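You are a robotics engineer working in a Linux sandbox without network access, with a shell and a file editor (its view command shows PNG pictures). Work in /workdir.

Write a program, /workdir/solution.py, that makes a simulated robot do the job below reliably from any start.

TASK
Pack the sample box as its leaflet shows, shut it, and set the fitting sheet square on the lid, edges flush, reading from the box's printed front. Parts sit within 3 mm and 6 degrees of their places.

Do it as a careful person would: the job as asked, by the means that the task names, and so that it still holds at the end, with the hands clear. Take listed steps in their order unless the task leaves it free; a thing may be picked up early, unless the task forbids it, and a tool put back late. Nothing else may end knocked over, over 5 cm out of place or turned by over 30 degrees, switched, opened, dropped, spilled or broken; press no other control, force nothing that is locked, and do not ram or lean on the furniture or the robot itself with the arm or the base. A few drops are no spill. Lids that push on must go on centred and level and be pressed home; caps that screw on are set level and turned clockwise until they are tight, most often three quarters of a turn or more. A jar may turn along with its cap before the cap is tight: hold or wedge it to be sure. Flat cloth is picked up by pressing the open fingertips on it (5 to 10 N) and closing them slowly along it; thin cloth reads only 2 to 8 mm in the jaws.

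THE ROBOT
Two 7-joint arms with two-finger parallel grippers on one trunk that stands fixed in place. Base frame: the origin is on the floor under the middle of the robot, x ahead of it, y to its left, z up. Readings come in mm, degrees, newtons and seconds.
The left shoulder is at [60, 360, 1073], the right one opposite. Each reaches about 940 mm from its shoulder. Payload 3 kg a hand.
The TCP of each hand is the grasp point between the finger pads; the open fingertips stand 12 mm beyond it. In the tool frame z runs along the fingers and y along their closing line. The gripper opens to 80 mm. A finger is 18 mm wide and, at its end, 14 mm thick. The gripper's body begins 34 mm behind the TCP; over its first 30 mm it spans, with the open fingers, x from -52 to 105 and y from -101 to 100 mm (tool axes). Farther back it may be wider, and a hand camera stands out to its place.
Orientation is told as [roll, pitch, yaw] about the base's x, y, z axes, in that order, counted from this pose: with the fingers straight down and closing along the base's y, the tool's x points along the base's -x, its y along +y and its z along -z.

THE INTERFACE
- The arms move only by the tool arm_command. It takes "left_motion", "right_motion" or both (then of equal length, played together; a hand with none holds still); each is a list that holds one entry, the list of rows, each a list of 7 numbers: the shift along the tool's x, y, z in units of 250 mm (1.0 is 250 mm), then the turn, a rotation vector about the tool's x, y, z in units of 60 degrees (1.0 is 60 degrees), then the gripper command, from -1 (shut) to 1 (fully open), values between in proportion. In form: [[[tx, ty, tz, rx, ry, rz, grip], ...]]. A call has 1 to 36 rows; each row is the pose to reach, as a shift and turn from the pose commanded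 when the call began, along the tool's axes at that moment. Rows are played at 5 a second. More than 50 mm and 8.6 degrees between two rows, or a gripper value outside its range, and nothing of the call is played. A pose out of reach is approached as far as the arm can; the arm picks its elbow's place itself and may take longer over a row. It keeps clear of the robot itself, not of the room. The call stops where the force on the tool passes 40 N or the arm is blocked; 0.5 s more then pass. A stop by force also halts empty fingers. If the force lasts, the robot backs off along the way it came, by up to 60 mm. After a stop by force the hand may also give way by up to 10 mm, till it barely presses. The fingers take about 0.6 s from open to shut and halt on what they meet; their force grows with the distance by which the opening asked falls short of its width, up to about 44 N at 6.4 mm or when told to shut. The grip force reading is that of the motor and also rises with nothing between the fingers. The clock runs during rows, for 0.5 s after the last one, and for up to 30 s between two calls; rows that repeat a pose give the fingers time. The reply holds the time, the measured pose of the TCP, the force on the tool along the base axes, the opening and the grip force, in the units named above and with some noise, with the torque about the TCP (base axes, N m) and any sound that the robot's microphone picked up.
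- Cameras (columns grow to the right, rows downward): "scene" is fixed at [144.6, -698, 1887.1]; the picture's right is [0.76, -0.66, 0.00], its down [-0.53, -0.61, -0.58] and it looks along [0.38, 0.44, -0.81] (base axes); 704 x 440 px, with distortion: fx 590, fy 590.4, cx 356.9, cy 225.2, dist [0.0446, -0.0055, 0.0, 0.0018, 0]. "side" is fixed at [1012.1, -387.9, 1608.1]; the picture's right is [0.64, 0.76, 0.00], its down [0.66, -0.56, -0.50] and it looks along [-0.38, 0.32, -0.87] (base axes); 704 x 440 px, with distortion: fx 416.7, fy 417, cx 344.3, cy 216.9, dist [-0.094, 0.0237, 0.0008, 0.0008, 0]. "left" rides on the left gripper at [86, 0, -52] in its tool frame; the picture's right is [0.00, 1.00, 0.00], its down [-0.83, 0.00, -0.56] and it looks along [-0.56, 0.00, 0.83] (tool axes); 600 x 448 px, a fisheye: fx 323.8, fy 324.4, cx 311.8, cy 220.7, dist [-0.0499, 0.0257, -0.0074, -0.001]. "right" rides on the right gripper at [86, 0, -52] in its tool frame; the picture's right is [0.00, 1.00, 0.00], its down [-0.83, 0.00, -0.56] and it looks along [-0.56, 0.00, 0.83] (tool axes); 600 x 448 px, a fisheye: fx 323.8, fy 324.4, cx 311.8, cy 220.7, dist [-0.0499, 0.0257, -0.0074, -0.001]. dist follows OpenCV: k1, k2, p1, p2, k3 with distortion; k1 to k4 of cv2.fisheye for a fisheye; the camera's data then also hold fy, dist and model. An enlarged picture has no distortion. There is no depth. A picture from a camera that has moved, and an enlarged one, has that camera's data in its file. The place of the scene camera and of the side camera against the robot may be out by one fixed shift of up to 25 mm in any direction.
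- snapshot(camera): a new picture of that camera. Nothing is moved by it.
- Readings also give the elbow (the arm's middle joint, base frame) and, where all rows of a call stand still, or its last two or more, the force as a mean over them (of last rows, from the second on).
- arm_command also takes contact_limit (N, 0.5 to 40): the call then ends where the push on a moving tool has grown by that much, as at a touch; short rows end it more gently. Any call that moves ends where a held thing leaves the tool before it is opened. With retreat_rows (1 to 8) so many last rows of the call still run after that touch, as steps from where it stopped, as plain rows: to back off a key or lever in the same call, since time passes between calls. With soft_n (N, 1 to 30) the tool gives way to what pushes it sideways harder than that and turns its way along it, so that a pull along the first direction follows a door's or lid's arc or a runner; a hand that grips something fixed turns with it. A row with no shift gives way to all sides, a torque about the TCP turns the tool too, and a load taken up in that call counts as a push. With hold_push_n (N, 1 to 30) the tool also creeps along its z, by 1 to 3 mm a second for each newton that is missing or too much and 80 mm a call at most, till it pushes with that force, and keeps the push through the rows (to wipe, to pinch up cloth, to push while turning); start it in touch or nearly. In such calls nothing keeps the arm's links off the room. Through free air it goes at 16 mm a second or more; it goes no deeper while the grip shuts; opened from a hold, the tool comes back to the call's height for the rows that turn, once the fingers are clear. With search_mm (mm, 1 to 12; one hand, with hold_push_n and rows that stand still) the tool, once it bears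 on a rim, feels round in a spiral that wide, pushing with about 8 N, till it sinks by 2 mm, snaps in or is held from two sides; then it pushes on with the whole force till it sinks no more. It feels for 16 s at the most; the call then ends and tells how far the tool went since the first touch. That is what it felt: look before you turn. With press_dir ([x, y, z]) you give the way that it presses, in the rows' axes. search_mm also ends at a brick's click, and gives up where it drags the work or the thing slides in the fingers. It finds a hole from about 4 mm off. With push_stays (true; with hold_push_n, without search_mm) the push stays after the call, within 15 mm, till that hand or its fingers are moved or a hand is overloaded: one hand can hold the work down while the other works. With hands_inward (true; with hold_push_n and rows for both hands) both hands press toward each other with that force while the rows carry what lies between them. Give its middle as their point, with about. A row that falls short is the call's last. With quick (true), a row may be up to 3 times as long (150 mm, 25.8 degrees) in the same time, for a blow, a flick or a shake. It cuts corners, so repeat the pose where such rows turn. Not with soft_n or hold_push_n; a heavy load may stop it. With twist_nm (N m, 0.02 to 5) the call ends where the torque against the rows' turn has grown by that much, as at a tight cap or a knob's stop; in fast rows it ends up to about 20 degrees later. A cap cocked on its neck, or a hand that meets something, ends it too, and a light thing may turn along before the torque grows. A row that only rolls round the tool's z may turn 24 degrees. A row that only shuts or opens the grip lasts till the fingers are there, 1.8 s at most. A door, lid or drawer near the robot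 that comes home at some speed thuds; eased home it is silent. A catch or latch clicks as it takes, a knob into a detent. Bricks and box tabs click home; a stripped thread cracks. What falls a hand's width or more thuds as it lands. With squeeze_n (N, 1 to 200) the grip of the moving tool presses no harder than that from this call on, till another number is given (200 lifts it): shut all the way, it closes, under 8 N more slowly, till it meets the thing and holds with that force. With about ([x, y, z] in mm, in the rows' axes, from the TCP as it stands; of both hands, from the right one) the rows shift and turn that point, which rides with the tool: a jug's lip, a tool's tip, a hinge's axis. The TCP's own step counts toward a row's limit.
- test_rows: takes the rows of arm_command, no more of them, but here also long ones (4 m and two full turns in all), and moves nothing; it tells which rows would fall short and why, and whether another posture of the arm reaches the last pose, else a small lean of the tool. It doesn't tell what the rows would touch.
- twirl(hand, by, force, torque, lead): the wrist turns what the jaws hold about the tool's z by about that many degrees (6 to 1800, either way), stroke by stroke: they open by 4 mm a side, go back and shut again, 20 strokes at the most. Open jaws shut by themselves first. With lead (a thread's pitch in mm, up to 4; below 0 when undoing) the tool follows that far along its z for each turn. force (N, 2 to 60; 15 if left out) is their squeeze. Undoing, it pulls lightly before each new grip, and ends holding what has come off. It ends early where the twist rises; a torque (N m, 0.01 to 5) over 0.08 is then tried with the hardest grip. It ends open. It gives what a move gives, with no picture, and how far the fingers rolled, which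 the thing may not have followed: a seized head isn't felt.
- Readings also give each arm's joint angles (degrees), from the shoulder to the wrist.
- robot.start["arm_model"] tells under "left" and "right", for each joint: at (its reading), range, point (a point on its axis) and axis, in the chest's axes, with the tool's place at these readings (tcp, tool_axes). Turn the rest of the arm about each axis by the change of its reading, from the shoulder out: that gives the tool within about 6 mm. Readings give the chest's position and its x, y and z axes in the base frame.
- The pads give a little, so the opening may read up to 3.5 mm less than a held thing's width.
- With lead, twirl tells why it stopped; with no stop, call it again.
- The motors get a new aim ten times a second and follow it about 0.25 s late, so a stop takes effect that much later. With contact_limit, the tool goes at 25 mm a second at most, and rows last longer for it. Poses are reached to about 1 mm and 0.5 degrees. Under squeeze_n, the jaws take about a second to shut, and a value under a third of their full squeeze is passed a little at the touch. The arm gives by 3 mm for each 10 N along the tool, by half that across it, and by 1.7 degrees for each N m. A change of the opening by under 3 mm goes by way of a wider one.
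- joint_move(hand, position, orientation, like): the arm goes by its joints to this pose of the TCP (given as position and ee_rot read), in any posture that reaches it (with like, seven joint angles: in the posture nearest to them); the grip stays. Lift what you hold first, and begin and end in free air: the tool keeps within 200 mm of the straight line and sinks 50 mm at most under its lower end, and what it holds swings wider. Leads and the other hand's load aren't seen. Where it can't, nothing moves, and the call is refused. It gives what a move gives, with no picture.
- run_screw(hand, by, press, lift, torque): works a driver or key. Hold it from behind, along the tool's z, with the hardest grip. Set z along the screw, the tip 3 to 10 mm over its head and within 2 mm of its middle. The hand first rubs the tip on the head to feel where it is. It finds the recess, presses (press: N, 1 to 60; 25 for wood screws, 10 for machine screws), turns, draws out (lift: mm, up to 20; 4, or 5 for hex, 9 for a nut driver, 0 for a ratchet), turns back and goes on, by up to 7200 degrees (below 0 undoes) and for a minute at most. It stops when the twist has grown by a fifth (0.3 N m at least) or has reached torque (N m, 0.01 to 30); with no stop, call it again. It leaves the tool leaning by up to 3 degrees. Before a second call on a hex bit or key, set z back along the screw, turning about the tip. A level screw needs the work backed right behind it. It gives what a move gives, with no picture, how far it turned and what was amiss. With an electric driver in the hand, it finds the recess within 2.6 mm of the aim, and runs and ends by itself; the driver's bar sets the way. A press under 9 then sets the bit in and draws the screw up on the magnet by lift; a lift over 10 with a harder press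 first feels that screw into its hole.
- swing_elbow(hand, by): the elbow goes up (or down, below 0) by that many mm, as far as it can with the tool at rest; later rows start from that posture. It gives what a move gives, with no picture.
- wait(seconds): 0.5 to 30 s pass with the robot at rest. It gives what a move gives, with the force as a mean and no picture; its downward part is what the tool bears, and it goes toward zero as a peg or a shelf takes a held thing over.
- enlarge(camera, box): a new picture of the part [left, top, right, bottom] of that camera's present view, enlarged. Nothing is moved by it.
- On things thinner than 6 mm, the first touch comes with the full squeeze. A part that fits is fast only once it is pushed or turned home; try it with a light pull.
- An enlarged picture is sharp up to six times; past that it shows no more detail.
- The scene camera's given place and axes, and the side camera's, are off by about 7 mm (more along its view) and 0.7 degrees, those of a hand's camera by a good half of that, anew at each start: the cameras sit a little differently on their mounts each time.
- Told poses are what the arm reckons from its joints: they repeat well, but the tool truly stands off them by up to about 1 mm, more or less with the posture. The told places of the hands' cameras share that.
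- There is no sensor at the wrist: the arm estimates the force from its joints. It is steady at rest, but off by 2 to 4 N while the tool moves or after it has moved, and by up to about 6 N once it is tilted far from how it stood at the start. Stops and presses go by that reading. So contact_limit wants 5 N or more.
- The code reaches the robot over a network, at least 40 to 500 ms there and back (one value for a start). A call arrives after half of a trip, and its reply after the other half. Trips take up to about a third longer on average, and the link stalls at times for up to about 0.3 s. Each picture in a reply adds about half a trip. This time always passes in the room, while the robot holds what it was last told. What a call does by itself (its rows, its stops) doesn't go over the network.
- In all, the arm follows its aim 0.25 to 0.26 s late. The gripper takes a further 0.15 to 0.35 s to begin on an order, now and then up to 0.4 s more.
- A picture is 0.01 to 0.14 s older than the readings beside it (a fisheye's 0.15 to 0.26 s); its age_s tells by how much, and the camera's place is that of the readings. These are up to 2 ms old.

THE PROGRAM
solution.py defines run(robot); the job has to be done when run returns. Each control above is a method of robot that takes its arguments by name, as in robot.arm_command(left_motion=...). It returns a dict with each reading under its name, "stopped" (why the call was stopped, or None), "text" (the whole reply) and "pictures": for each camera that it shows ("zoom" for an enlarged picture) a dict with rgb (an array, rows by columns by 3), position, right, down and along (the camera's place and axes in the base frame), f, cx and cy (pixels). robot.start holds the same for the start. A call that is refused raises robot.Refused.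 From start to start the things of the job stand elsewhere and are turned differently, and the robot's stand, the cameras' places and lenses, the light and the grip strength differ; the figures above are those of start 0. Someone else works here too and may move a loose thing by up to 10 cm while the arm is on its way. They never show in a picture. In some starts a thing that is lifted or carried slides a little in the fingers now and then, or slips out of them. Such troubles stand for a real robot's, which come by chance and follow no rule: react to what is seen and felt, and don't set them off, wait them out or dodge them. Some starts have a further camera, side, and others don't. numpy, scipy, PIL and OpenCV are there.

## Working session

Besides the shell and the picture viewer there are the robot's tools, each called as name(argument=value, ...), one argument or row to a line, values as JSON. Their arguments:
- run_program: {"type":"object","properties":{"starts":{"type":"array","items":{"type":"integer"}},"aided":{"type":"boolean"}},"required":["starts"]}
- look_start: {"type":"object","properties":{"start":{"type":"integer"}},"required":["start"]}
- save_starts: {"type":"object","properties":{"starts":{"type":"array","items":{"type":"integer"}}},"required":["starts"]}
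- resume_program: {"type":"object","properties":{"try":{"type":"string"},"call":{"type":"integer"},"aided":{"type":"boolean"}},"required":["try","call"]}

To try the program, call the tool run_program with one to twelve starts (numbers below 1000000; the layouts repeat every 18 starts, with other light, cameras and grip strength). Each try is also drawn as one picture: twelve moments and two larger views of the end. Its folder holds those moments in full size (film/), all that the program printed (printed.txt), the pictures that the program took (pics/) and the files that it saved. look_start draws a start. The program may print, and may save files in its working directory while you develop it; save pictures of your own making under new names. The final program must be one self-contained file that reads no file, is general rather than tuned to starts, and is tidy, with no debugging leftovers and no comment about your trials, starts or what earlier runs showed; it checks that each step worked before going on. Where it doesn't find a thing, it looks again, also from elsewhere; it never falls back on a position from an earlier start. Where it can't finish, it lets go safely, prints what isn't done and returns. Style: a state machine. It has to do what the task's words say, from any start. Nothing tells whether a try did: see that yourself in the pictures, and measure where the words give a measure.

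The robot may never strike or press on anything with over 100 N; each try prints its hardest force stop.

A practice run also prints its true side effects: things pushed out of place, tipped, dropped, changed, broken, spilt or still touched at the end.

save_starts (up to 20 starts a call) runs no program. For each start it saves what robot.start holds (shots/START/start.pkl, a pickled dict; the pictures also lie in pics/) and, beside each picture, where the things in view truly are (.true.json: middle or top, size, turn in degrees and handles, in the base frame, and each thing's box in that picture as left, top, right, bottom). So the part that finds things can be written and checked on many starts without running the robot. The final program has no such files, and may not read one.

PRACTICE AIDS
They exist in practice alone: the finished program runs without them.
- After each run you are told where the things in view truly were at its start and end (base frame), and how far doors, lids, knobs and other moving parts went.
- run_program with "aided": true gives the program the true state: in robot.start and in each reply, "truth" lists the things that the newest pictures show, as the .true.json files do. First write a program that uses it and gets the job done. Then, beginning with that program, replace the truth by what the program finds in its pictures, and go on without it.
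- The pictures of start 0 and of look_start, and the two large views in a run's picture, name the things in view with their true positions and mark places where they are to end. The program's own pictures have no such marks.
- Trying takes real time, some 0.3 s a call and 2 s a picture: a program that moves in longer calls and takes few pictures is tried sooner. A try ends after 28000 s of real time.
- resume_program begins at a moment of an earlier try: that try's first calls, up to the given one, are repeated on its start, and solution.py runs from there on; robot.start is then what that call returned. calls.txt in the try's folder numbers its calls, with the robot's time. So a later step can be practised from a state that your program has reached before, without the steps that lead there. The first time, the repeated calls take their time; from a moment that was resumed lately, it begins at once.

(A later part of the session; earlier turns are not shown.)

```bash
cd /workdir; sed -n 331,624p src/60_job.py
```

```text
        """Slides a part out of a tight corner under the fingertips."""
        arm, part, scene = self.arm, self.part, self.scene
        self.attempt(f"slide the {part.name} out", 5)
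        planned, (tool, slide) = scene.loose[part], self.planner.dragging(part)
        if self.travel(arm, shift(z=STAND_OFF) @ tool, 0.0):
            self.look(arm)
            if part in scene.loose and gap(planned, scene.loose[part])[0] < 4:
                self.slide(arm, tool, slide, 9.0)
                scene.loose[part] = slide @ planned
                arm.grip(FULL_OPENING / 2)
                self.look(arm)
        return self.choose

    def slide(self, arm, tool, motion, force):
        """Sets the fingertips on a thing at this pose, moves them while they press, and lifts them off."""
        arm.move(shift(z=8) @ tool, step=20.0)
        arm.move(shift(z=-2) @ tool, step=1.5, contact_limit=5)
        press = {"hold_push_n": force, "press_dir": (-arm.pose[2, :3]).tolist()}
        arm.play([arm.pose] * 3, **press)
        arm.move(motion @ arm.pose, step=3.0, swing=1.0, **press)
        arm.move(shift(z=12) @ arm.pose, step=5.0)
        arm.move(shift(z=STAND_OFF - 12) @ arm.pose, step=25.0)

    def close_on(self, grasp, tool):
        arm, part = self.arm, self.part
        away = shift(*STAND_OFF * grasp.out) @ tool
        arm.move(shift(*25 * grasp.out) @ tool, step=15.0)
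        if arm.move(tool, step=5.0, contact_limit=9):
            arm.settle(tool)
            arm.grip(0.0, squeeze_n=part.squeeze)
            if abs(arm.opening - grasp.span + 1) < 3.5:
                del self.scene.loose[part]
                self.hold, self.span = grasp.hold, grasp.span
                arm.move(shift(*-20 * grasp.out) @ away, step=8.0)
                return self.carry
            arm.grip(grasp.jaws)
        else:
            self.planner.blocked.append(tool)
        arm.move(away, step=15.0)
        self.scene.doubt(part, self.scene.loose[part])
        return self.choose

    def load(self):
        return [(self.hold, self.part.half)]

    def check_hold(self):
        """Looks at the part in the fingers; returns the picture, or None if it does not show how the part is held."""
        if not self.holding():
            return None
        view = self.look(self.arm)
        view.blinds.pop()
        hold = self.scene.fit_held(self.part, self.hold, view)
        if hold is None:
            self.arm.rest()
            return None
        self.hold = hold
        return view

    def holding(self):
        return self.arm.opening > min(self.part.size) / 2

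    def carry(self):
        """Decides whether the part goes into the box now or is set down first."""
        seen = self.check_hold()
        if not self.holding():
            return self.dropped
        due = next(part for part in PARTS if part not in self.scene.packed)
        ready = seen and self.part is due and self.scene.lid == LID_OPEN
        return self.pack if ready and self.planner.packing(self.part, self.hold, self.span) is not None else self.set_aside

    def set_aside(self):
        """Sets the part down on the bench, turning it toward upright if it has tumbled."""
        arm, part, planned = self.arm, self.part, self.hold
        self.attempt(f"set the {part.name} down", 16)
        arm.raise_elbow()
        parking = self.planner.parking(part, planned, self.span)
        if parking is None:
            raise Trouble(f"there is no room to set the {part.name} down")
        spot, pose = parking
        arrived = self.travel(arm, shift(*-20 * spot.out) @ spot.stand_off, load=self.load())
        self.check_hold()
        if not self.holding():
            return self.dropped
        distance, angle = gap(planned, self.hold)
        if distance > 3 or angle > 3:
            return self.set_aside
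        goal, above = shift(z=-0.5) @ spot.tool @ planned @ inverse(self.hold), arm.pose
        if arrived:
            arm.move(goal, step=5.0, contact_limit=7)
        if not self.holding():
            return self.dropped
        if not np.all(np.less(gap(arm.pose, goal), (4, 3))):
            self.planner.blocked.append(goal)
            arm.move(above, step=10.0)
            return self.set_aside
        self.release(spot.jaws, spot.out)
        if part in self.scene.upset:
            self.scene.doubt(part, pose)
        else:
            self.scene.loose[part] = pose
            self.look(arm)
        return self.choose

    def release(self, jaws, out):
        arm = self.arm
        arm.grip(jaws)
        self.hold = None
        arm.move(shift(*15 * out) @ arm.pose, step=5.0)
        arm.move(shift(*(STAND_OFF - 15) * out) @ arm.pose, step=20.0)

    def pack(self):
        """Brings the part over its pocket and down to the foam, steering by pictures that show both."""
        arm, part, scene = self.arm, self.part, self.scene
        self.attempt(f"get the {part.name} into its pocket", 6)
        view = None
        for height in (BOX_HEIGHT + 14, FOAM_TOP + 6):
            aim = self.planner.packing(part, self.hold, self.span)
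            if aim is None:
                return self.withdraw
            goal = scene.box @ shift(z=height + part.half[2] - aim[2, 3]) @ aim @ inverse(self.hold)
            arrived = self.lower(view.aim(goal)) if view else self.travel(arm, goal, load=self.load())
            view = self.check_hold()
            if view and not arrived:
                self.planner.blocked.append(scene.box @ aim @ inverse(self.hold))
            if not (arrived and view and view.shows_box):
                return self.withdraw
        return self.insert(view)

    def insert(self, view):
        """Sinks the part in its pocket; where it meets the rim, it is tried a little to either side."""
        arm, part, scene = self.arm, self.part, self.scene
        for aside in PECKS:
            aim = self.planner.packing(part, self.hold, self.span)
            if aim is None:
                break
            self.lower(view.aim(scene.box @ aim @ inverse(self.hold) @ shift(x=aside)))
            closer = self.check_hold()
            if closer is None:
                break
            view = closer if closer.shows_box else view
            off = inverse(aim) @ inverse(scene.box) @ view.locate(arm.pose) @ self.hold
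            if np.abs(off[:2, 3]).max() < 2.2 and off[2, 3] < 1.5 and tilt(off) < 2.5:
                self.release(self.span + RELEASE_SWING - 2, UP)
                scene.doubt_box(3.0 if part.shape == "rail" else 0.7)
                return self.check_pocket
            arm.move(shift(z=max(FOAM_TOP + 4 + part.half[2] - aim[2, 3] - off[2, 3], 3)) @ arm.pose, step=5.0)
        return self.withdraw

    def lower(self, goal):
        """Gets in line above the goal, then comes down on it by touch."""
        arm = self.arm
        above = shift(z=max(arm.pose[2, 3] - goal[2, 3], 0)) @ goal
        return arm.move(above, step=10.0, swing=3.0) and arm.move(goal, step=4.0, contact_limit=7)

    def withdraw(self):
        """Lifts the part out of the box for another go."""
        arm = self.arm
        if not self.holding():
            return self.dropped
        bottom = (arm.pose @ self.hold)[2, 3] - self.part.half[2]
        arm.move(shift(z=max(TABLE + BOX_HEIGHT + 30 - bottom, 20)) @ arm.pose, step=10.0)
        return self.carry

    def seated(self, part, view):
        """Whether the part lies in its pocket; where the picture leaves a doubt, a second one is taken from above it."""
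        scene = self.scene
        scene.packed[part] = part.seat()
        pose, seated = scene.fit_in_box(part, view)
        if not seated:
            pose, seated = scene.fit_in_box(part, self.look_from(self.right, (part.pocket[0] - 50, part.pocket[1] / 2, 240, 0, 15)))
        del scene.packed[part]
        if seated:
            scene.packed[part] = inverse(scene.box) @ pose
        elif pose is not None:
            scene.loose[part] = pose
        return seated

    def check_pocket(self):
        self.scene.packed[self.part] = self.part.seat()
        if self.seated(self.part, self.look(self.arm)):
            print(f"Packed the {self.part.name}.")
        return self.choose

    def inspect(self):
        """A last look at every part in the box before the lid hides them."""
        self.attempt("get every part to lie in its pocket", 4)
        view = self.look_from(self.right, CLOSE_BOX_VIEW)
        return self.shut_lid if all(self.seated(part, view) for part in PARTS) else self.choose

    def dropped(self):
        arm, part = self.arm, self.part
        print(f"The {part.name} slipped out of the fingers.")
        self.scene.doubt(part, shift(*(arm.pose @ self.hold)[:2, 3], TABLE + part.half[2]) @ turn(z=heading(arm.pose @ self.hold)))
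        self.hold = None
        arm.move(shift(z=60) @ arm.pose, step=20.0)
        return self.choose

    # States: the sheet

    def locate_sheet(self):
        self.attempt("find the sheet", 6)
        views = []
        for spot in LEFT_VIEWS:
            views.append(self.look_from(self.left, spot))
            if len(views) > 1 and self.find_sheet(views):
                return self.square_sheet if self.sheet_lies_at(LID_TOP) else self.scoop_sheet
        return self.locate_sheet

    def scoop_sheet(self):
        """Gets the lower finger under the end of the sheet that overhangs its rest, and lifts it into the grip."""
        arm, scene = self.left, self.scene
        self.attempt("pick up the sheet", 4)
        if not self.sheet_lies_at(REST_SIZE[2]):
            raise Trouble("the sheet lies flat on the bench")
        end = turn(z=0 if scene.sheet[0, 0] > 0 else 180)

        def pose(*stage):
            return scoop_pose(scene.sheet @ end, REST_SIZE[0] / 2, *stage)

        def before(back):
            return shift(*(scene.sheet @ end)[:3, :3] @ [-back, 0, -2.5]) @ pose(skew, 0, SCOOP_SLOPE, FULL_OPENING)

        skew = next((skew for skew in range(0, 30, 3) if arm.bend(pose(skew, *SCOOP[-1])) > 30), 30)
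        self.fly(arm, shift(z=170) @ before(35))
        arm.take_posture(shift(z=150) @ before(35), SCOOP_POSTURE)
        if not (arm.move(shift(z=30) @ before(35), step=20.0) and arm.move(before(35), step=5.0, contact_limit=9)):
            return self.locate_sheet
        sheet = scene.fit_sheet(scene.sheet, [self.look(arm)], 2.0)
        if sheet is None:
            return self.locate_sheet
        scene.sheet = sheet
        arm.settle(before(30))
        arm.move(before(0), step=6.0, contact_limit=9)
        for stage in SCOOP:
            arm.move(pose(skew, *stage), jaws=stage[2], step=5.0, swing=3.0)
        arm.grip(0.0, squeeze_n=200)
        self.sheet_hold = end, skew
        scene.sheet = None
        return self.lay_sheet

    def lay_sheet(self):
        """Brings the sheet round over the lid, rests its far end there and lowers the near one."""
        arm, scene = self.left, self.scene
        end, skew = self.sheet_hold
        place = scene.sheet_place @ end @ shift(-SHEET_RUN_ON)

        def pose(*stage):
            return scoop_pose(place, SHEET_LENGTH / 2, skew, *stage)

        landing = pose(UNSCOOP[0][0], UNSCOOP[0][1], 0)
        lifted = shift(z=70) @ arm.pose
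        steep = [shift(*at[:2, 3], TABLE + 285) @ turn(*40 * unit(np.cross(UP, at[:3, 2]))) @ turn_of(at) for at in (lifted, landing)]
        steep = [shift(*50 * at[:3, 2] * [1, 1, 0]) @ at for at in steep]
        arrived = arm.move(lifted, step=15.0) and arm.move(*steep, shift(z=40) @ landing, step=25.0, swing=5.0)
        if arrived and arm.move(shift(z=1) @ landing, step=8.0):
            for stage in UNSCOOP:
                arm.move(pose(*stage), jaws=stage[2], step=5.0, swing=3.0)
            arm.move(shift(*-36 * place[:3, 0]) @ arm.pose, step=3.0)
        self.sheet_hold = None
        arm.move(shift(z=100) @ arm.pose, step=25.0)
        return self.locate_sheet

    def square_sheet(self):
        """Slides the sheet with the fingertips until its edges are flush with the lid's."""
        arm, scene = self.left, self.scene
        self.attempt("square the sheet", 9)
        view = self.look_from(arm, SHEET_VIEW)
        scene.sheet = scene.fit_sheet(scene.sheet, [view], 4.0)
        if scene.sheet is None or not view.shows_box:
            return self.locate_sheet
        error = inverse(scene.sheet_place) @ scene.sheet
        off = np.linalg.norm(error[:2, 3]) + SHEET_LENGTH / 2 * abs(np.radians(heading(error)))
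        if off < (1.2 if self.attempts["square the sheet"] < 5 else 2.4):
            self.sheet_set = True
            return None
        press = shift(*(scene.sheet[:2, 3] + scene.box[:2, 3]) / 2, scene.sheet_place[2, 3] + TIP) @ turn_of(scene.box) @ FINGERS_DOWN
        correction = scene.sheet_place @ inverse(shift(z=scene.sheet_place[2, 3] - scene.sheet[2, 3]) @ scene.sheet)
        self.slide(arm, view.aim(press), correction, 6.0)
        scene.sheet = scene.sheet_place
        scene.doubt_box(0.7)
        return self.square_sheet

    def let_go(self):
        """Puts down whatever a hand still holds."""
        if self.hold is not None:
            arm = self.arm
            arm.move(shift(z=TABLE - (arm.pose @ self.hold)[2, 3]) @ arm.pose, step=5.0, contact_limit=7)
            self.release(self.span + RELEASE_SWING, UP)
        if self.holding_lid:
            self.lay_lid_back()


def run(robot):
    Job(robot).run()
```

```bash
cd /workdir; cat src/40_scene.py
```

```text
# ---------------------------------------------------------------- what is known of the scene

BOX_ZONE = ((350.0, 950.0), (-400.0, 400.0))
WORK_ZONE, SHEET_ZONE = ((-240.0, 420.0), (-500.0, 420.0)), ((-320.0, 440.0), (-340.0, 560.0))
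NEARBY = ((-150.0, 150.0), (-150.0, 150.0))
MAP_ZONE, MAP_CELL, MAP_HEIGHTS = ((-260.0, 520.0), (-600.0, 560.0)), 6.0, np.arange(42.0, 330.0, 6.0)
MOUNTS = {"right": slice(0, 6), "left": slice(6, 12)}
CORNERS = np.array([[x, y, z] for x in (-1, 1) for y in (-1, 1) for z in (-1, 1)], float)


def level_step(pose, step):
    """The pose shifted along the base's axes, yawed and, by a fifth number, rolled about its own length."""
    return shift(*step[:3]) @ shift(*place_of(pose)) @ turn(z=step[3]) @ turn_of(pose) @ turn(x=step[4:].sum())


def fit_level(views, outline, pose, cover, screens):
    """Lays the outline of a thing that lies level on the pictures; returns its pose and the fit."""
    fit = align(views, outline, lambda view, step: inverse(view.pose) @ level_step(pose, step), cover, screens)
    return level_step(pose, fit.step), fit


class Ground:
    """A map of the bench and of the most that unknown things can rise above it.

    A place is free where some camera has looked through it at bare ground.
    """

    def __init__(self, box):
        self.frame = box
        self.points = plane(box, *MAP_ZONE, 0.0, MAP_CELL)
        self.heights = np.full(self.points.shape[:2], MAP_HEIGHTS[-1])
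        self.bench, self.whole_bench = np.zeros((2, *self.heights.shape), bool)
        self.distances = None
        self.clear(box, (-BOX_DEPTH / 2 - 10, 1.5 * BOX_DEPTH), (-BOX_WIDTH / 2 - 15, BOX_WIDTH / 2 + 15))

    def clear(self, frame, x, y):
        """Marks a stretch on which all that stands is known."""
        local = carry(inverse(frame), self.points)
        self.heights[patch(local[..., 0] - np.mean(x), local[..., 1] - np.mean(y), np.ptp(x) / 2, np.ptp(y) / 2)] = 0

    def carve(self, view, low_things):
        bare = view.bare()
        for pose, half in low_things:
            corners = view.pixels(carry(pose, CORNERS * (half + 4)))
            cv2.fillConvexPoly(bare, cv2.convexHull(corners.astype(np.int32)), 1)
        for height in MAP_HEIGHTS:
            doubted = np.flatnonzero(self.heights > height)
            points = self.points.reshape(-1, 3)[doubted] + [0, 0, height]
            pixels = view.pixels(points)
            hit = view.framed(pixels)
            hit[hit] = bare[tuple(pixels[hit, ::-1].astype(int).T)] > 0
            hit[hit] = ~screened(view.eye, points[hit], view.blinds)
            self.heights.flat[doubted[hit]] = height if height > MAP_HEIGHTS[0] else 0
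        self.bench |= view.sees(self.points) & (view.sample(view.pixels(self.points), view.shows("bench") * bare) > 0.5)
        self.whole_bench = ndimage.binary_closing(self.bench, np.ones((13, 13)))
        self.distances = None

    def cells(self, points):
        local = (carry(inverse(self.frame), points) - [MAP_ZONE[0][0], MAP_ZONE[1][0], 0]) / MAP_CELL
        top = np.array([*self.heights.shape, MAP_HEIGHTS[-1] / MAP_CELL + 10]) - 1
        return tuple(np.moveaxis(np.clip(np.rint(local), 0, top).astype(int), -1, 0))

    def distance(self, points):
        if self.distances is None:
            levels = np.arange(MAP_HEIGHTS[-1] / MAP_CELL + 10) * MAP_CELL
            heights = ndimage.grey_closing(ndimage.grey_opening(self.heights, 3), 9)
            self.distances = ndimage.distance_transform_edt(levels >= heights[..., None], MAP_CELL) - MAP_CELL / 2
        return self.distances[self.cells(points)]

    def on_bench(self, points):
        return self.whole_bench[self.cells(points)[:2]].all()


class Scene:
    """The things of the job, as the hands' cameras have seen them.

    The box and the errors of both cameras' mounts are estimated together, from every picture
    that shows the box. A part is packed, loose, doubtful (about there, but to be looked at) or missing;
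    it counts as upset from the first doubt until it has been seen upright again.
    """

    def __init__(self):
        self.state = np.zeros(16)
        self.cover = spread([3.5] * 3, [0.5] * 3, [3.5] * 3, [0.5] * 3, [6, 6, 0.5, 3])
        self.bench = {}
        self.ground = None
        self.lid = LID_OPEN
        self.loose, self.doubtful, self.packed = {}, {}, {}
        self.upset = set()
        self.sheet = self.rest = None
        self.fixtures = []

    @property
    def box(self):
        return shift(*self.state[12:15]) @ turn(z=self.state[15])

    @property
    def sheet_place(self):
        """Where the sheet's face belongs: on the lid, with its heading toward the hinge."""
        return self.box @ shift(z=LID_TOP + SHEET_THICKNESS) @ turn(z=-90)

    def part_cuboids(self, but=()):
        poses = {**self.loose, **self.doubtful, **{part: self.box @ pose for part, pose in self.packed.items()}}
        return [(pose, part.half) for part, pose in poses.items() if part not in but]

    def sheet_cuboids(self):
        """The sheet, and the rest that it lay on."""
        x, y = SHEET_LENGTH / 2, SHEET_WIDTH / 2
        sheet = [] if self.sheet is None else [cuboid(self.sheet, (-x, x), (-y, y), (-SHEET_THICKNESS, 0))]
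        return sheet + ([] if self.rest is None else [(self.rest, np.array(REST_SIZE) / 2 + [4, 8, 0])])

    def screens(self, but=()):
        """What may hide a part from a camera."""
        return (box_cuboids(self.box, 0.7) + lid_cuboids(self.box, self.lid) + self.part_cuboids(but)
                + self.sheet_cuboids() + self.fixtures)

    def find_fixture(self, fixture, views):
        (score, top), = search(views, fixture.pattern, fixture.radius, self.box, fixture.zone, fixture.height,
                               range(-30, 31, 3), self.screens(), cell=4.0, count=1)
        pose, fit = fit_level(views, fixture.outline, top @ shift(z=-fixture.height), spread(6, 6, 0.3, 2), self.screens())
        if score > 0.4 and fit.share > 0.4:
            self.fixtures += fixture.cuboids(pose)
            self.ground.clear(pose, *fixture.surroundings)

    def map_ground(self, view):
        self.ground.carve(view, [cuboid(self.box, (-BOX_DEPTH / 2, BOX_DEPTH / 2), (-BOX_WIDTH / 2, BOX_WIDTH / 2), (0, BOX_HEIGHT))]
                          + self.part_cuboids() + self.sheet_cuboids())

    # The box and its lid

    def doubt_box(self, push):
        self.cover = self.cover + spread([0] * 12, push, push, 0, push / 3)

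    def take_in(self, view):
        """Places a new picture and balances its colours; tells whether it shows the box."""
        view.mount = view.mount @ nudge(self.state[MOUNTS[view.hand]])
        view.pose = view.tool @ view.mount
        view.balance(self.bench.get(view.hand, np.median(view.rgb, (0, 1))))
        there = self.ground is not None and self.follow_box(view)
        if not there and not self.find_box(view):
            return False
        points = plane(self.box, (-100, 250), (-300, 170), 0.0, 8.0)
        points = points[view.sees(points, box_cuboids(self.box, -8) + self.screens())]
        if len(points) > 400:
            self.bench[view.hand] = np.median(view.sample(view.pixels(points)[None])[0], 0)
            view.balance(self.bench[view.hand])
        return True

    def follow_box(self, view):
        """Lays the box's edges on the picture, allowing for a push that it may have had."""
        def camera(step):
            return view.told @ nudge((self.state + step[:16])[MOUNTS[view.hand]]) @ nudge(step[16:])

        def relative(_, step):
            state = self.state + step[:16]
            return inverse(camera(step)) @ shift(*state[12:15]) @ turn(z=state[15])

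        def outline(eye):
            return box_outline(eye, [part for part in PARTS if part not in self.packed]) if self.lid else shut_box_outline(eye)

        def fit_within(drift):
            cover = block_diag(self.cover + spread([0] * 12, drift, drift, 0, drift / 2), spread([0.4] * 3, [0.06] * 3))
            return align([view], outline, relative, cover, screens)

        screens = self.screens()[1:] if self.lid else [(pose, half + [2.5, 2.5, 0]) for pose, half in self.sheet_cuboids()]
        known = self.cover[12, 12] < 4
        still, pushed = fit_within(0.15), fit_within(4.0)
        fit = pushed if pushed.merit > still.merit + 3 else still
        if fit.matched < 40 or fit.share < (0.55 if known and fit is still else 0.7):
            return False
        view.pose = camera(fit.step)
        self.state, self.cover = self.state + fit.step[:16], fit.cover[:16, :16]
        view.mount = inverse(view.tool) @ view.told @ nudge(self.state[MOUNTS[view.hand]])
        return True

    def find_box(self, view):
        before = self.state, self.cover
        pattern, z = (box_pattern, FOAM_TOP) if self.lid else (plain_pattern("teal", BOX_DEPTH / 2, BOX_WIDTH / 2), LID_TOP)
        for score, pose in search([view], pattern, 160, shift(z=TABLE), BOX_ZONE, z, range(-60, 61, 4), cell=4.0):
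            self.state = np.r_[self.state[:12], pose[:2, 3], TABLE, heading(pose)]
            self.cover = block_diag(self.cover[:12, :12], spread([6, 6, 0.5, 3]))
            if score > 0.3 and self.follow_box(view):
                self.ground = self.ground or Ground(self.box)
                return True
            self.state, self.cover = before
        return False

    def lid_angle(self, view):
        """The angle at which the lid covers the most of its colour in the picture, refined on its edges, or None."""
        face = plane(np.eye(4), (2, BOX_DEPTH), (2 - BOX_WIDTH / 2, BOX_WIDTH / 2), -LID_THICKNESS / 2, 4.0).reshape(-1, 3)
        teal = 2 * view.shows("teal") - 1

        def covered(angle):
            lid = self.box @ lid_frame(angle)
            points = carry(lid, face)
            rays = view.eye - points
            areas = 16.0 * view.sees(points) * np.abs(rays @ lid[:3, 2]) / np.linalg.norm(rays, axis=1) ** 3
            return view.sample(view.pixels(points)[None], teal)[0] @ areas

        guess = max(np.arange(0.0, LID_OPEN + 1, 2.0), key=covered)
        if abs(unit(carry(inverse(self.box @ lid_frame(guess)), view.eye))[2]) < sin(12):
            return None
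        fit = align([view], lid_outline, lambda _, step: inverse(view.pose) @ self.box @ lid_frame(guess + step[0]), spread(1.5))
        return guess + fit.step[0] if covered(guess) > 0.025 else None

    # The parts

    def marked(self, part, pose, view):
        """Whether the holes or the print on the part's top show where this pose has them; None if the picture cannot tell.

        The rail's holes go right through it.
        """
        if part.shape == "rail" and carry(inverse(pose), view.eye)[2] < 0:
            pose = pose @ turn(x=180)
        close, top, screens = view.zoom or view, pose @ shift(z=part.half[2]), self.screens([part])
        if part.holes and close.sharpness(top) > 3.2 / part.bore:
            clearness, least = close.spots(top, part.holes, part.bore, screens), 0.22
        elif view.zoom and close.sharpness(top) > 1.8:
            clearness, least = close.lettering(top, *part.half[:2] * (0.55 if part.round else 0.75), not part.round, screens), 0.04
        else:
            return None
        return None if clearness is None else bool(clearness > least)

    def fit_part(self, part, pose, views, doubt, spin=None):
        """Lays the outline of a part at rest on the pictures. On its side, the rail may rest on its head or lean on its foot."""
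        spin = 0.01 if part.round and abs(pose[2, 2]) > 0.9 else spin or 60 * doubt / (np.abs(pose[:2, :3]) @ part.size).max() + 1
        roll = [8.0] if part.shape == "rail" and abs(pose[2, 1]) > 0.9 else []
        _, fit = fit_level(views, part.outline, pose, spread(doubt, doubt, 0.4, spin, roll), self.screens([part]))
        return level_step(pose, fit.step[:4] * [1, 1, 0, 1]), fit

    def sight(self, part, pose, views, doubt=2.5, spin=None):
        """The share of the part's outline that the pictures show near this pose, and its pose there; or None.

        The rail mirrors what is round it, so its colour is no test.
        """
        pose, fit = self.fit_part(part, pose, views, doubt, spin)
        screens, ends = self.screens([part]), np.array_split(part.painted(pose), 2)
        coloured = part.shape == "rail" or all(any(view.share(part.colour, end, screens) > 0.35 for view in views) for end in ends)
        return (fit.share, pose) if fit.matched > 20 and fit.share > (0.55 if coloured else 0.7) else None

    def sightings(self, part, views, frame, zone):
        """The poses in which the part fits the pictures somewhere in a level zone, the best first."""
        found, others = [], Room(self.screens([part]))
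        screens = box_cuboids(self.box) + lid_cuboids(self.box, self.lid) + self.fixtures
        rests, flips = (part.rests[::2], part.rests[:2]) if part in self.upset else (part.rests[:1],) * 2
        for rest in rests:
            length, width, height = np.abs(rest[:3, :3]) @ part.size
            tumbled = part.turns(rest) > 0
            yaws = [0] if part.round and not tumbled else np.arange(0, 180, 300 / length + 2)
            spins, doubts = (range(0, 180, 30), (4.0, 10.0)) if tumbled and length < 1.4 * width else ([0], (3.0,))
            for score, top in search(views, part.pattern(rest), max(length, width) / 2 + 16, frame, zone, height, yaws, screens):
                middle = top @ shift(z=-height / 2)
                if score > 0.25 and others.distances(place_of(middle)[None])[0] > 6:
                    poses = (middle @ turn(z=spin) @ rest @ flip for spin, flip in product(spins, flips))
                    fits = filter(None, (self.sight(part, pose, views, *doubts) for pose in poses))
                    found += sorted(fits, key=lambda fit: fit[0])[-1:]
        return [pose for _, pose in sorted(found, key=lambda fit: -fit[0])]

    def weigh(self, part, pose, views):
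        """How well the pictures bear this pose out, whether they show the marks on the part's top, and the pose as last seen."""
        weight, marks = 0.0, set()
        for view in views:
            for close in filter(None, (view, view.zoom)):
                seen, fit = self.fit_part(part, pose, [close], 2.0 if close is view else 1.0)
                if fit.share > 0.5:
                    weight, pose = weight + fit.score - 0.4 * (fit.samples - fit.matched), seen
            marks.add(self.marked(part, pose, view))
        return weight * (1.5 if True in marks else False not in marks), True in marks, pose

    def over_box(self, pose, margin=0.0):
        x, y, _ = place_of(inverse(self.box) @ pose)
        return patch(x, y, BOX_DEPTH / 2 + margin, BOX_WIDTH / 2 + margin)

    def guesses(self, part, view):
        """The poses, any way up, that a doubtful part may have where it is thought to be, or nearby on the bench or the foam."""
        thought, flips = self.doubtful[part], part.rests[:2]
        poses = [seen[1] for seen in (self.sight(part, thought @ flip, [view], 4.0) for flip in flips) if seen][:1]
        for floor in (0, FOAM_TOP)[:1 + self.over_box(thought, 70)]:
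            near = self.sightings(part, [view], shift(*thought[:2, 3], TABLE + floor), NEARBY)
            poses += [pose for pose in near if self.over_box(pose) == bool(floor)][:3]
        return [pose @ flip for pose in poses for flip in flips]

    def settle(self, part, found):
        """Ends the doubt about a part: it lies as it was last thought to, or it is missing."""
        pose = self.doubtful.pop(part)
        if found:
            self.loose[part] = pose
            if not part.turns(pose):
                self.upset.discard(part)

    def find_part(self, part, views):
        """Looks for the part anywhere on the bench; one that may have tumbled stays in doubt."""
        poses = self.sightings(part, views, self.box, WORK_ZONE)
        if part not in self.upset:
            marks = [{self.marked(part, pose, view) for view in views} for pose in poses]
            poses = [pose for pose, seen in zip(poses, marks) if True in seen or False not in seen]
        if poses:
            (self.doubtful if part in self.upset else self.loose)[part] = poses[0]
        return bool(poses)

    def review(self, view):
        """Checks on the loose parts that lie in plain view."""
        for part, pose in list(self.loose.items()):
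            if np.linalg.norm(place_of(pose) - view.eye) < 330 and view.sees(part.painted(pose), self.screens([part])).mean() > 0.7:
                seen = self.sight(part, pose, [view])
                if seen and self.marked(part, seen[1], view) is not False:
                    self.loose[part] = seen[1]
                else:
                    self.doubt(part, pose)

    def doubt(self, part, pose):
        self.loose.pop(part, None)
        self.doubtful[part] = pose
        self.upset.add(part)

    def fit_held(self, part, hold, view):
        """The part's pose in the tool, which may have slid or twisted between the pads, or None."""
        def relative(_, step):
            return inverse(view.mount) @ nudge(step) @ hold

        best = None
        for doubts in ((1.0, 0.3, 0.3, 0.3, 0.6, 0.3), (4.0, 0.3, 2.5, 0.3, 5.0, 0.3), (4.0, 0.8, 3.0, 4.0, 12.0, 2.0)):
            fit = align([view], part.outline, relative, spread(doubts), box_cuboids(self.box, 0.7))
            if fit.matched > 20 and fit.share > 0.5 and (best is None or fit.score > 1.1 * best.score):
                best = fit
        return best and nudge(best.step) @ hold

    def fit_in_box(self, part, view):
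        """The pose of a part that was let go in its pocket, or None, and whether it lies flat on the floor of it."""
        seat = self.box @ part.seat()
        yaw = 0.01 if part.round else 1.0

        def relative(_, step):
            return inverse(view.pose) @ seat @ nudge(step)

        flat, free = (align([view], part.outline, relative, cover, self.screens([part]))
                      for cover in (spread(1.3, 1.3, 0.2, 0.2, 0.2, yaw), spread(2.5, 2.5, 4.0, 6.0, 6.0, 2 * yaw)))
        level = flat.score > 0.8 * free.score or free.step[2] < 3 and np.linalg.norm(free.step[3:5]) < 3.5
        seated = level and flat.share > 0.5 and np.linalg.norm(flat.step[:2]) < 2.7
        fit = flat if seated else free
        return seat @ nudge(fit.step) if fit.share > 0.5 else None, seated

    # The sheet

    def fit_sheet(self, pose, views, doubt):
        screens = lid_cuboids(self.box, self.lid) + box_cuboids(self.box, 0.7)
        pose, fit = fit_level(views, sheet_outline, pose, spread(doubt, doubt, 0.4, doubt / 2), screens)
        return pose if fit.matched > 40 and fit.share > 0.7 else None

    def find_sheet(self, views, height):
        """Finds the sheet lying level at this height, with y toward its heading, which is its darkest margin."""
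        screens = lid_cuboids(self.box, self.lid) + box_cuboids(self.box, 0.7)
        for score, pose in search(views, plain_pattern("white", SHEET_LENGTH / 2, SHEET_WIDTH / 2), 152, self.box,
                                  SHEET_ZONE, height, range(0, 180, 4), screens, cell=4.0):
            pose = self.fit_sheet(pose, views, 4.0) if score > 0.25 else None
            if pose is not None:
                margin = plane(np.eye(4), (-95, 95), (48, 68), 0.0, 1.0).reshape(-1, 3)
                self.sheet = max((pose, pose @ turn(z=180)), key=lambda way: max(
                    view.ink(carry(way, margin), screens) for view in views))
                return True
        return False
```

```bash
cd /workdir; cat tools/t_flip.py; cat tools/rv.py; cat exp/dbg.py; cat exp/drop.py; cat tools/lg.sh; cat tools/ed.py
```

```text
"""offline: chains of flips from random tumbled poses"""
import sys; sys.path.insert(0,'/workdir/tools')
from pl import *
rg=np.random.default_rng(int(sys.argv[1])); only=sys.argv[2].split(',') if len(sys.argv)>2 else None
for s,j in scenes([int(x) for x in rg.choice(18,4,replace=False)]):
    sc=j.scene; L=dict(sc.loose); pl=j.planner
    for i,p in enumerate(PARTS):
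        if only and p.name.split()[0] not in only: continue
        sc.packed={q:q.seat() for q in PARTS[:i]}; sc.loose={q:L[q] for q in PARTS[i+1:] if q in L}; sc.upset={p}
        k=rg.integers(1,len(p.rests)); room=pl.room()
        for _ in range(200):
            pose=shift(*(L[p][:2,3]+rg.uniform(-60,60,2)),TABLE)@p.grounded(turn(z=rg.uniform(0,360))@p.rests[k])
            b=skin([(pose,p.half)],8)[:,:3]
            if room.distances(b).min()>1 and sc.ground.on_bench(b): break
        out=[]; t=time.time()
        for step in range(7):
            sc.loose[p]=pose; pl.verdicts.clear()
            if not p.turns(pose): break
            g=pl.best_grasp(p)
            if g is None: g=pl.best_grasp(p,lid=22); out.append('L')
            if g is None: out.append('NOGRASP'); break
            j.right.pose=shift(z=35)@g.tool; del sc.loose[p]; h=nudge(rg.normal(0,1,6)*[.7,0,.5,0,1,0])@g.hold; r=pl.parking(p,h,g.span)
            if r is None: out.append('NOPARK'); break
            sl=gap(r[0].tool@h,r[1])[1]
            out.append(f"{p.turns(pose)}>{p.turns(r[1])}[p{yaw_and_lean(g.tool)[1][1]:.0f} q{yaw_and_lean(r[0].tool)[1][1]:.0f} s{sl:.0f}]"); pose=r[1]
        print(s,p.name,k,*out,round(time.time()-t),flush=True)
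import sys; sys.path.insert(0,'/workdir/tools')
from ds import *
import pickle,os
np.set_printoptions(precision=2,suppress=True,linewidth=200)
class RB: pass
PN={p.name:p for p in PARTS}
def rundir(n,s=None): return sorted(glob.glob(f'/workdir/runs/{int(n):03d}_start{"*" if s is None else s}'))[0]
def meta(d,n): return json.load(open(f'{d}/{n}.json'))
def names(d): return sorted(os.path.basename(f)[:-5] for f in glob.glob(d+'/v[0-9]*.json'))
def job(d):
    s=int(d.split('start')[1])%18; rb=RB(); rb.start=pickle.load(open(f'/workdir/shots/{s}/start.pkl','rb')); return Job(rb)
def survey(d):
    j=job(d); sc=j.scene; views=[]
    for n in names(d):
        if meta(d,n)['loose']: break
        v=loadview(f'{d}/{n}'); v.name=n; v.shows_box=sc.take_in(v); views.append(v)
    for F in FIXTURES: sc.find_fixture(F,views)
    j.find_sheet([v for v in views if v.hand=='left']); j.take_stock(views)
    return j,views
def restore(j,d,n):
    m=meta(d,n); sc=j.scene; sc.state=np.array(m['state']); sc.cover=np.array(m['cover']); sc.lid=m['lid']
    sc.packed={PN[k]:np.array(x) for k,x in m['packed'].items()}; sc.loose={PN[k]:np.array(x) for k,x in m['loose'].items()}
    sc.doubtful={PN[k]:np.array(x) for k,x in m.get('doubtful',{}).items()}; sc.upset={PN[k] for k in m.get('upset',[])}
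    sc.sheet=m['sheet'] and np.array(m['sheet']); sc.rest=m['rest'] and np.array(m['rest']); sc.bench={k:np.array(x) for k,x in m['bench'].items()}
    j.part=m['part'] and PN[m['part']]; j.hold=m['hold'] and np.array(m['hold'])
    if sc.ground is None: sc.ground=Ground(sc.box)
    v=loadview(f'{d}/{n}'); v.name=n; (j.right if v.hand=='right' else j.left).pose=v.tool
    return v,m
def hmap(j,things=(),k=3):
    g=j.scene.ground; g.distance(np.zeros(3)); H=(g.distances<0).sum(2)*6
    im=cv2.applyColorMap(np.uint8(np.clip(H*1.5,0,255)),cv2.COLORMAP_JET); im[(H==0)&g.bench]=(120,150,170); im=cv2.resize(im,None,fx=k,fy=k,interpolation=0)
    for t in things:
        if 'size' in t:
            c=carry(inverse(g.frame)@shift(*t['centre'])@turn(z=t['yaw']),np.array([[1,1,0],[1,-1,0],[-1,-1,0],[-1,1,0]])*t['size']/2)
            cv2.polylines(im,[np.int32((c[:,1::-1]-[MAP_ZONE[1][0],MAP_ZONE[0][0]])/6*k+k/2)],True,(255,255,255))
    return np.ascontiguousarray(im[::-1,::-1]),H
import json, time, traceback
_T={}; _N=[0]; _J=[None]
_TN={'rail':'sample rail','small block':'small show block','medium block':'medium show block','large block':'large show block','white pot':'white cap pot','orange pack':'orange seal pack','yellow pot':'yellow grease pot'}
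np.set_printoptions(precision=2,suppress=True,linewidth=200)
_LOG=open('log.txt','w'); _print=print; _SAID=[]
def print(*a):
    _print(*a,file=_LOG,flush=True)
    if str(a[0]).startswith(('Stopped','Not done','Done','The ','Traceback')): _SAID.append(' '.join(map(str,a))[:110])
def _f(p): return 'None' if p is None else f'{place_of(p)} {rotvec(p)}'
class _R:
    def __init__(s,r): s.r=r; s.start=r.start; s.Refused=r.Refused; s.n=0; s.t=0
    def __getattr__(s,k):
        def call(**a):
            try: z=getattr(s.r,k)(**a)
            except s.r.Refused as e: print('  REFUSED',k,e); raise
            s.n+=1; s.t=z.get('time_s',s.t); s.last=z
            for t in z.get('truth') or []: _T[t['name']]=t
            if z.get('stopped'): print(f'  #{s.n} STOP',z['stopped'][8:75])
            if z.get('heard'): print(f'  #{s.n} heard',z['heard'])
            if k=='test_rows' and 'fall short' in z['text']: print(f'  #{s.n} test:',z['text'][:160].replace('\n',' '))
            if k=='arm_command': s.cmd=z
            if k=='swing_elbow': print('   elbow',z[a['hand']+'_joint angles'])
            return z
        return call
def _wrap(cls,name,after):
    f=getattr(cls,name)
    def g(*a,**k):
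        r=f(*a,**k); after(r,*a,**k); return r
    setattr(cls,name,g)
def _pic(v,arm):
    j=_J[0]; z=j.robot.last; p=z['pictures'][arm.name]; n=f'v{j.robot.n:03d}'; v.name=n
    cv2.imwrite(n+'.png',p['rgb'][:,:,::-1]); d={k:(x.tolist() if hasattr(x,'tolist') else x) for k,x in p.items() if k!='rgb'}
    sc=j.scene; d.update(tool=arm.pose.tolist(),width=arm.opening,hand=arm.name,truth=z.get('truth'),state=sc.state.tolist(),cover=sc.cover.tolist(),lid=sc.lid,
        part=j.part and j.part.name,hold=None if j.hold is None else j.hold.tolist(),doubtful={p.name:q.tolist() for p,q in sc.doubtful.items()},upset=[p.name for p in sc.upset],packed={p.name:q.tolist() for p,q in sc.packed.items()},loose={p.name:q.tolist() for p,q in sc.loose.items()},
        sheet=None if sc.sheet is None else sc.sheet.tolist(),rest=None if sc.rest is None else sc.rest.tolist(),bench={k:x.tolist() for k,x in sc.bench.items()})
    json.dump(d,open(n+'.json','w'))
_wrap(Arm,'picture',_pic)
def _play(r,arm,poses,*a,**k):
    if not r: print(f'  #{_J[0].robot.n} short',arm.name,np.array(gap(arm.pose,poses[-1])),'joints',_J[0].robot.cmd[arm.name+'_joint angles'],'F',_J[0].robot.cmd[arm.name+'_contact_force'],'w',arm.opening)
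_wrap(Arm,'play',_play)
_wrap(Scene,'take_in',lambda r,s,v: None if r else print('  ',v.name,'no box'))
def _held(r,s,part,hold,v):
    o='' if r is None or not v.shows_box else 'in box '+_f(inverse(s.box@part.seat())@v.true_tool@r)
    print('  ',v.name,'held w',v.opening,'d',_f(None if r is None else r@inverse(hold)),o)
_wrap(Scene,'fit_held',_held)
_wrap(Scene,'fit_in_box',lambda r,s,p,v: print('  ',v.name,'pocket',r[1],_f(None if r[0] is None else inverse(s.box@p.seat())@r[0])))
_wrap(Scene,'lid_angle',lambda r,s,v: print('  ',v.name,'lid',r and round(r,1),_T.get('sample box lid',{}).get('now','')))
_wrap(Scene,'find_part',lambda r,s,p,vs: print('   find',p.name,r and carry(inverse(s.box),place_of({**s.loose,**s.doubtful}[p])).round(),vs[-1].name))
_wrap(Scene,'fit_sheet',lambda r,s,p,vs,*a: print('  ',vs[-1].name,'sheet',_f(None if r is None else inverse(s.sheet_place)@r)))
_wrap(Arm,'take_posture',lambda r,a,*z: print('   posture',a.name,_J[0].robot.last[a.name+'_joint angles']))
_wrap(Arm,'grip',lambda r,a,w,**k: w or print('   grip',a.opening))
_wrap(Scene,'find_fixture',lambda r,s,f,v: print('   fixtures',len(s.fixtures)))
_wrap(Planner,'parking',lambda r,s,p,h,w: print('   parking',r and _f(inverse(s.scene.box)@r[1]),r and yaw_and_lean(r[0].tool)))
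def _tr(p):
    t=_T.get(_TN[p.name]); return t and (t['centre'],t['yaw'],t['tilt'])
_wrap(Scene,'settle',lambda r,s,p,f: print('   settle',p.name,*((place_of(s.loose[p]).round(),'z',s.loose[p][:3,2].round(2),'turns',p.turns(s.loose[p])) if f else ['MISSING']),'truth',_tr(p)))
_wrap(Scene,'doubt',lambda r,s,p,q: print('   doubt',p.name,place_of(q).round(),'truth',_tr(p)))
def _zoom(r,a,v,pts):
    if v.zoom:
        p=_J[0].robot.last['pictures']['zoom']; cv2.imwrite('z'+v.name+'.png',p['rgb'][:,:,::-1]); json.dump({k:(x.tolist() if hasattr(x,'tolist') else x) for k,x in p.items() if k!='rgb'},open('z'+v.name+'.json','w'))
_wrap(Arm,'enlarge',_zoom)
def _state(name):
    f=getattr(Job,name)
    def g(j,*a):
        print(f'#{j.robot.n} t={j.robot.t:.0f} {name}',j.part.name+' '+j.arm.name[0] if j.part and name in('pick','search','set_aside','pack','drag') else '',
              *([round(yaw_and_lean(a[1])[0]),yaw_and_lean(a[1])[1].round(),'jaws',a[0].jaws,'out',a[0].out] if name=='close_on' else []))
        return f(j,*a)
    setattr(Job,name,g)
for _n in 'examine press_lid inspect drag survey search hold_lid open_lid shut_lid pick close_on set_aside pack withdraw dropped locate_sheet scoop_sheet lay_sheet square_sheet'.split(): _state(_n)
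def run(robot):
    j=_J[0]=Job(_R(robot))
    try: j.run()
    except Exception: print(traceback.format_exc())
    _print(' | '.join(_SAID)); print('calls',j.robot.n,'time',j.robot.t,'cpu',round(time.process_time()))
_DROPPED=set(); _carry=Job.carry
def _dropper(j):
    p=j.part; arm=j.arm
    if p in _DROPPED or not j.holding() or j.holding_lid or p.name not in WHICH: return _carry(j)
    _DROPPED.add(p); rg=np.random.default_rng(int(abs(j.scene.box[1,3])*10)+PARTS.index(p)+SEED)
    room=j.planner.room([p])
    for _ in range(1500):
        t=tool_pose((*(arm.pose[:2,3]+rg.uniform(-1,1,2)*(40+_/10)),TABLE+rg.uniform(75,100)),yaw_of(arm.pose)+rg.uniform(-90,90),rg.uniform(-20,30),rg.choice([-1,1])*rg.uniform(40,56))
        if arm.reaches(t,125) and j.planner.clearance(room,t,80,j.load())>8 and not j.scene.over_box(t,35) and j.scene.ground.on_bench(place_of(t)+CORNERS*[70,70,0]) and arm.can_follow([t]): break
    else: print('   no drop'); return _carry(j)
    j.travel(arm,t,load=j.load()); arm.grip(80.); arm.move(shift(z=30)@arm.pose@shift(z=-35)); arm.move(tool_pose(place_of(arm.pose)+20*UP,yaw_of(arm.pose)))
    j.hold=inverse(arm.pose)@t@j.hold
    return j.dropped
Job.carry=_dropper
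WHICH=[p.name for p in PARTS]; SEED=0
Job.inspect=lambda j: None
# lg.sh RUN [START] : condensed log
for d in /workdir/runs/$(printf %03d $1)_start${2:-*}; do echo "== $d"; awk '/ test: /{n++; if(n==1) print substr($0,1,130); next} {if(n>1) print "   (+" n-1 " tests)"; n=0; print substr($0,1,170)}' $d/log.txt | grep -v "no box\|   find \|fixtures\|elbow\|held w\|grip \|pocket True\|^Packed\|slipped out\| examine\|survey" | sed 's/np.float64//; s/array//g; s/ jaws.*//; s/\([0-9]\)\.[0-9]\{3,\}/\1/g; s/\.0\b//g; s/  */ /g; s/\. / /g; s/\.\]/]/g; s/t=[0-9]* //' | awk '/^#/{printf "\n%s",$0; next}{printf " |%s",$0}' | awk '/ (pick|close_on|pack) /{printf " ~%s",$0; next}{printf "\n%s",$0}'; echo; done
def sub(f,a,b):
    f='/workdir/src/'+f if '/' not in f else f
    s=open(f).read(); assert s.count(a)==1,(f,a,s.count(a)); open(f,'w').write(s.replace(a,b))
def block(f,start,end,new):
    f='/workdir/src/'+f if '/' not in f else f
    s=open(f).read(); assert s.count(start)==1,(start,s.count(start)); i=s.index(start); k=len(s) if end is None else s.index(end,i+1)
    open(f,'w').write(s[:i]+new+s[k:])
B,TH,V,S,P,J='10_base.py','20_things.py','30_vision.py','40_scene.py','50_plan.py','60_job.py'
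```

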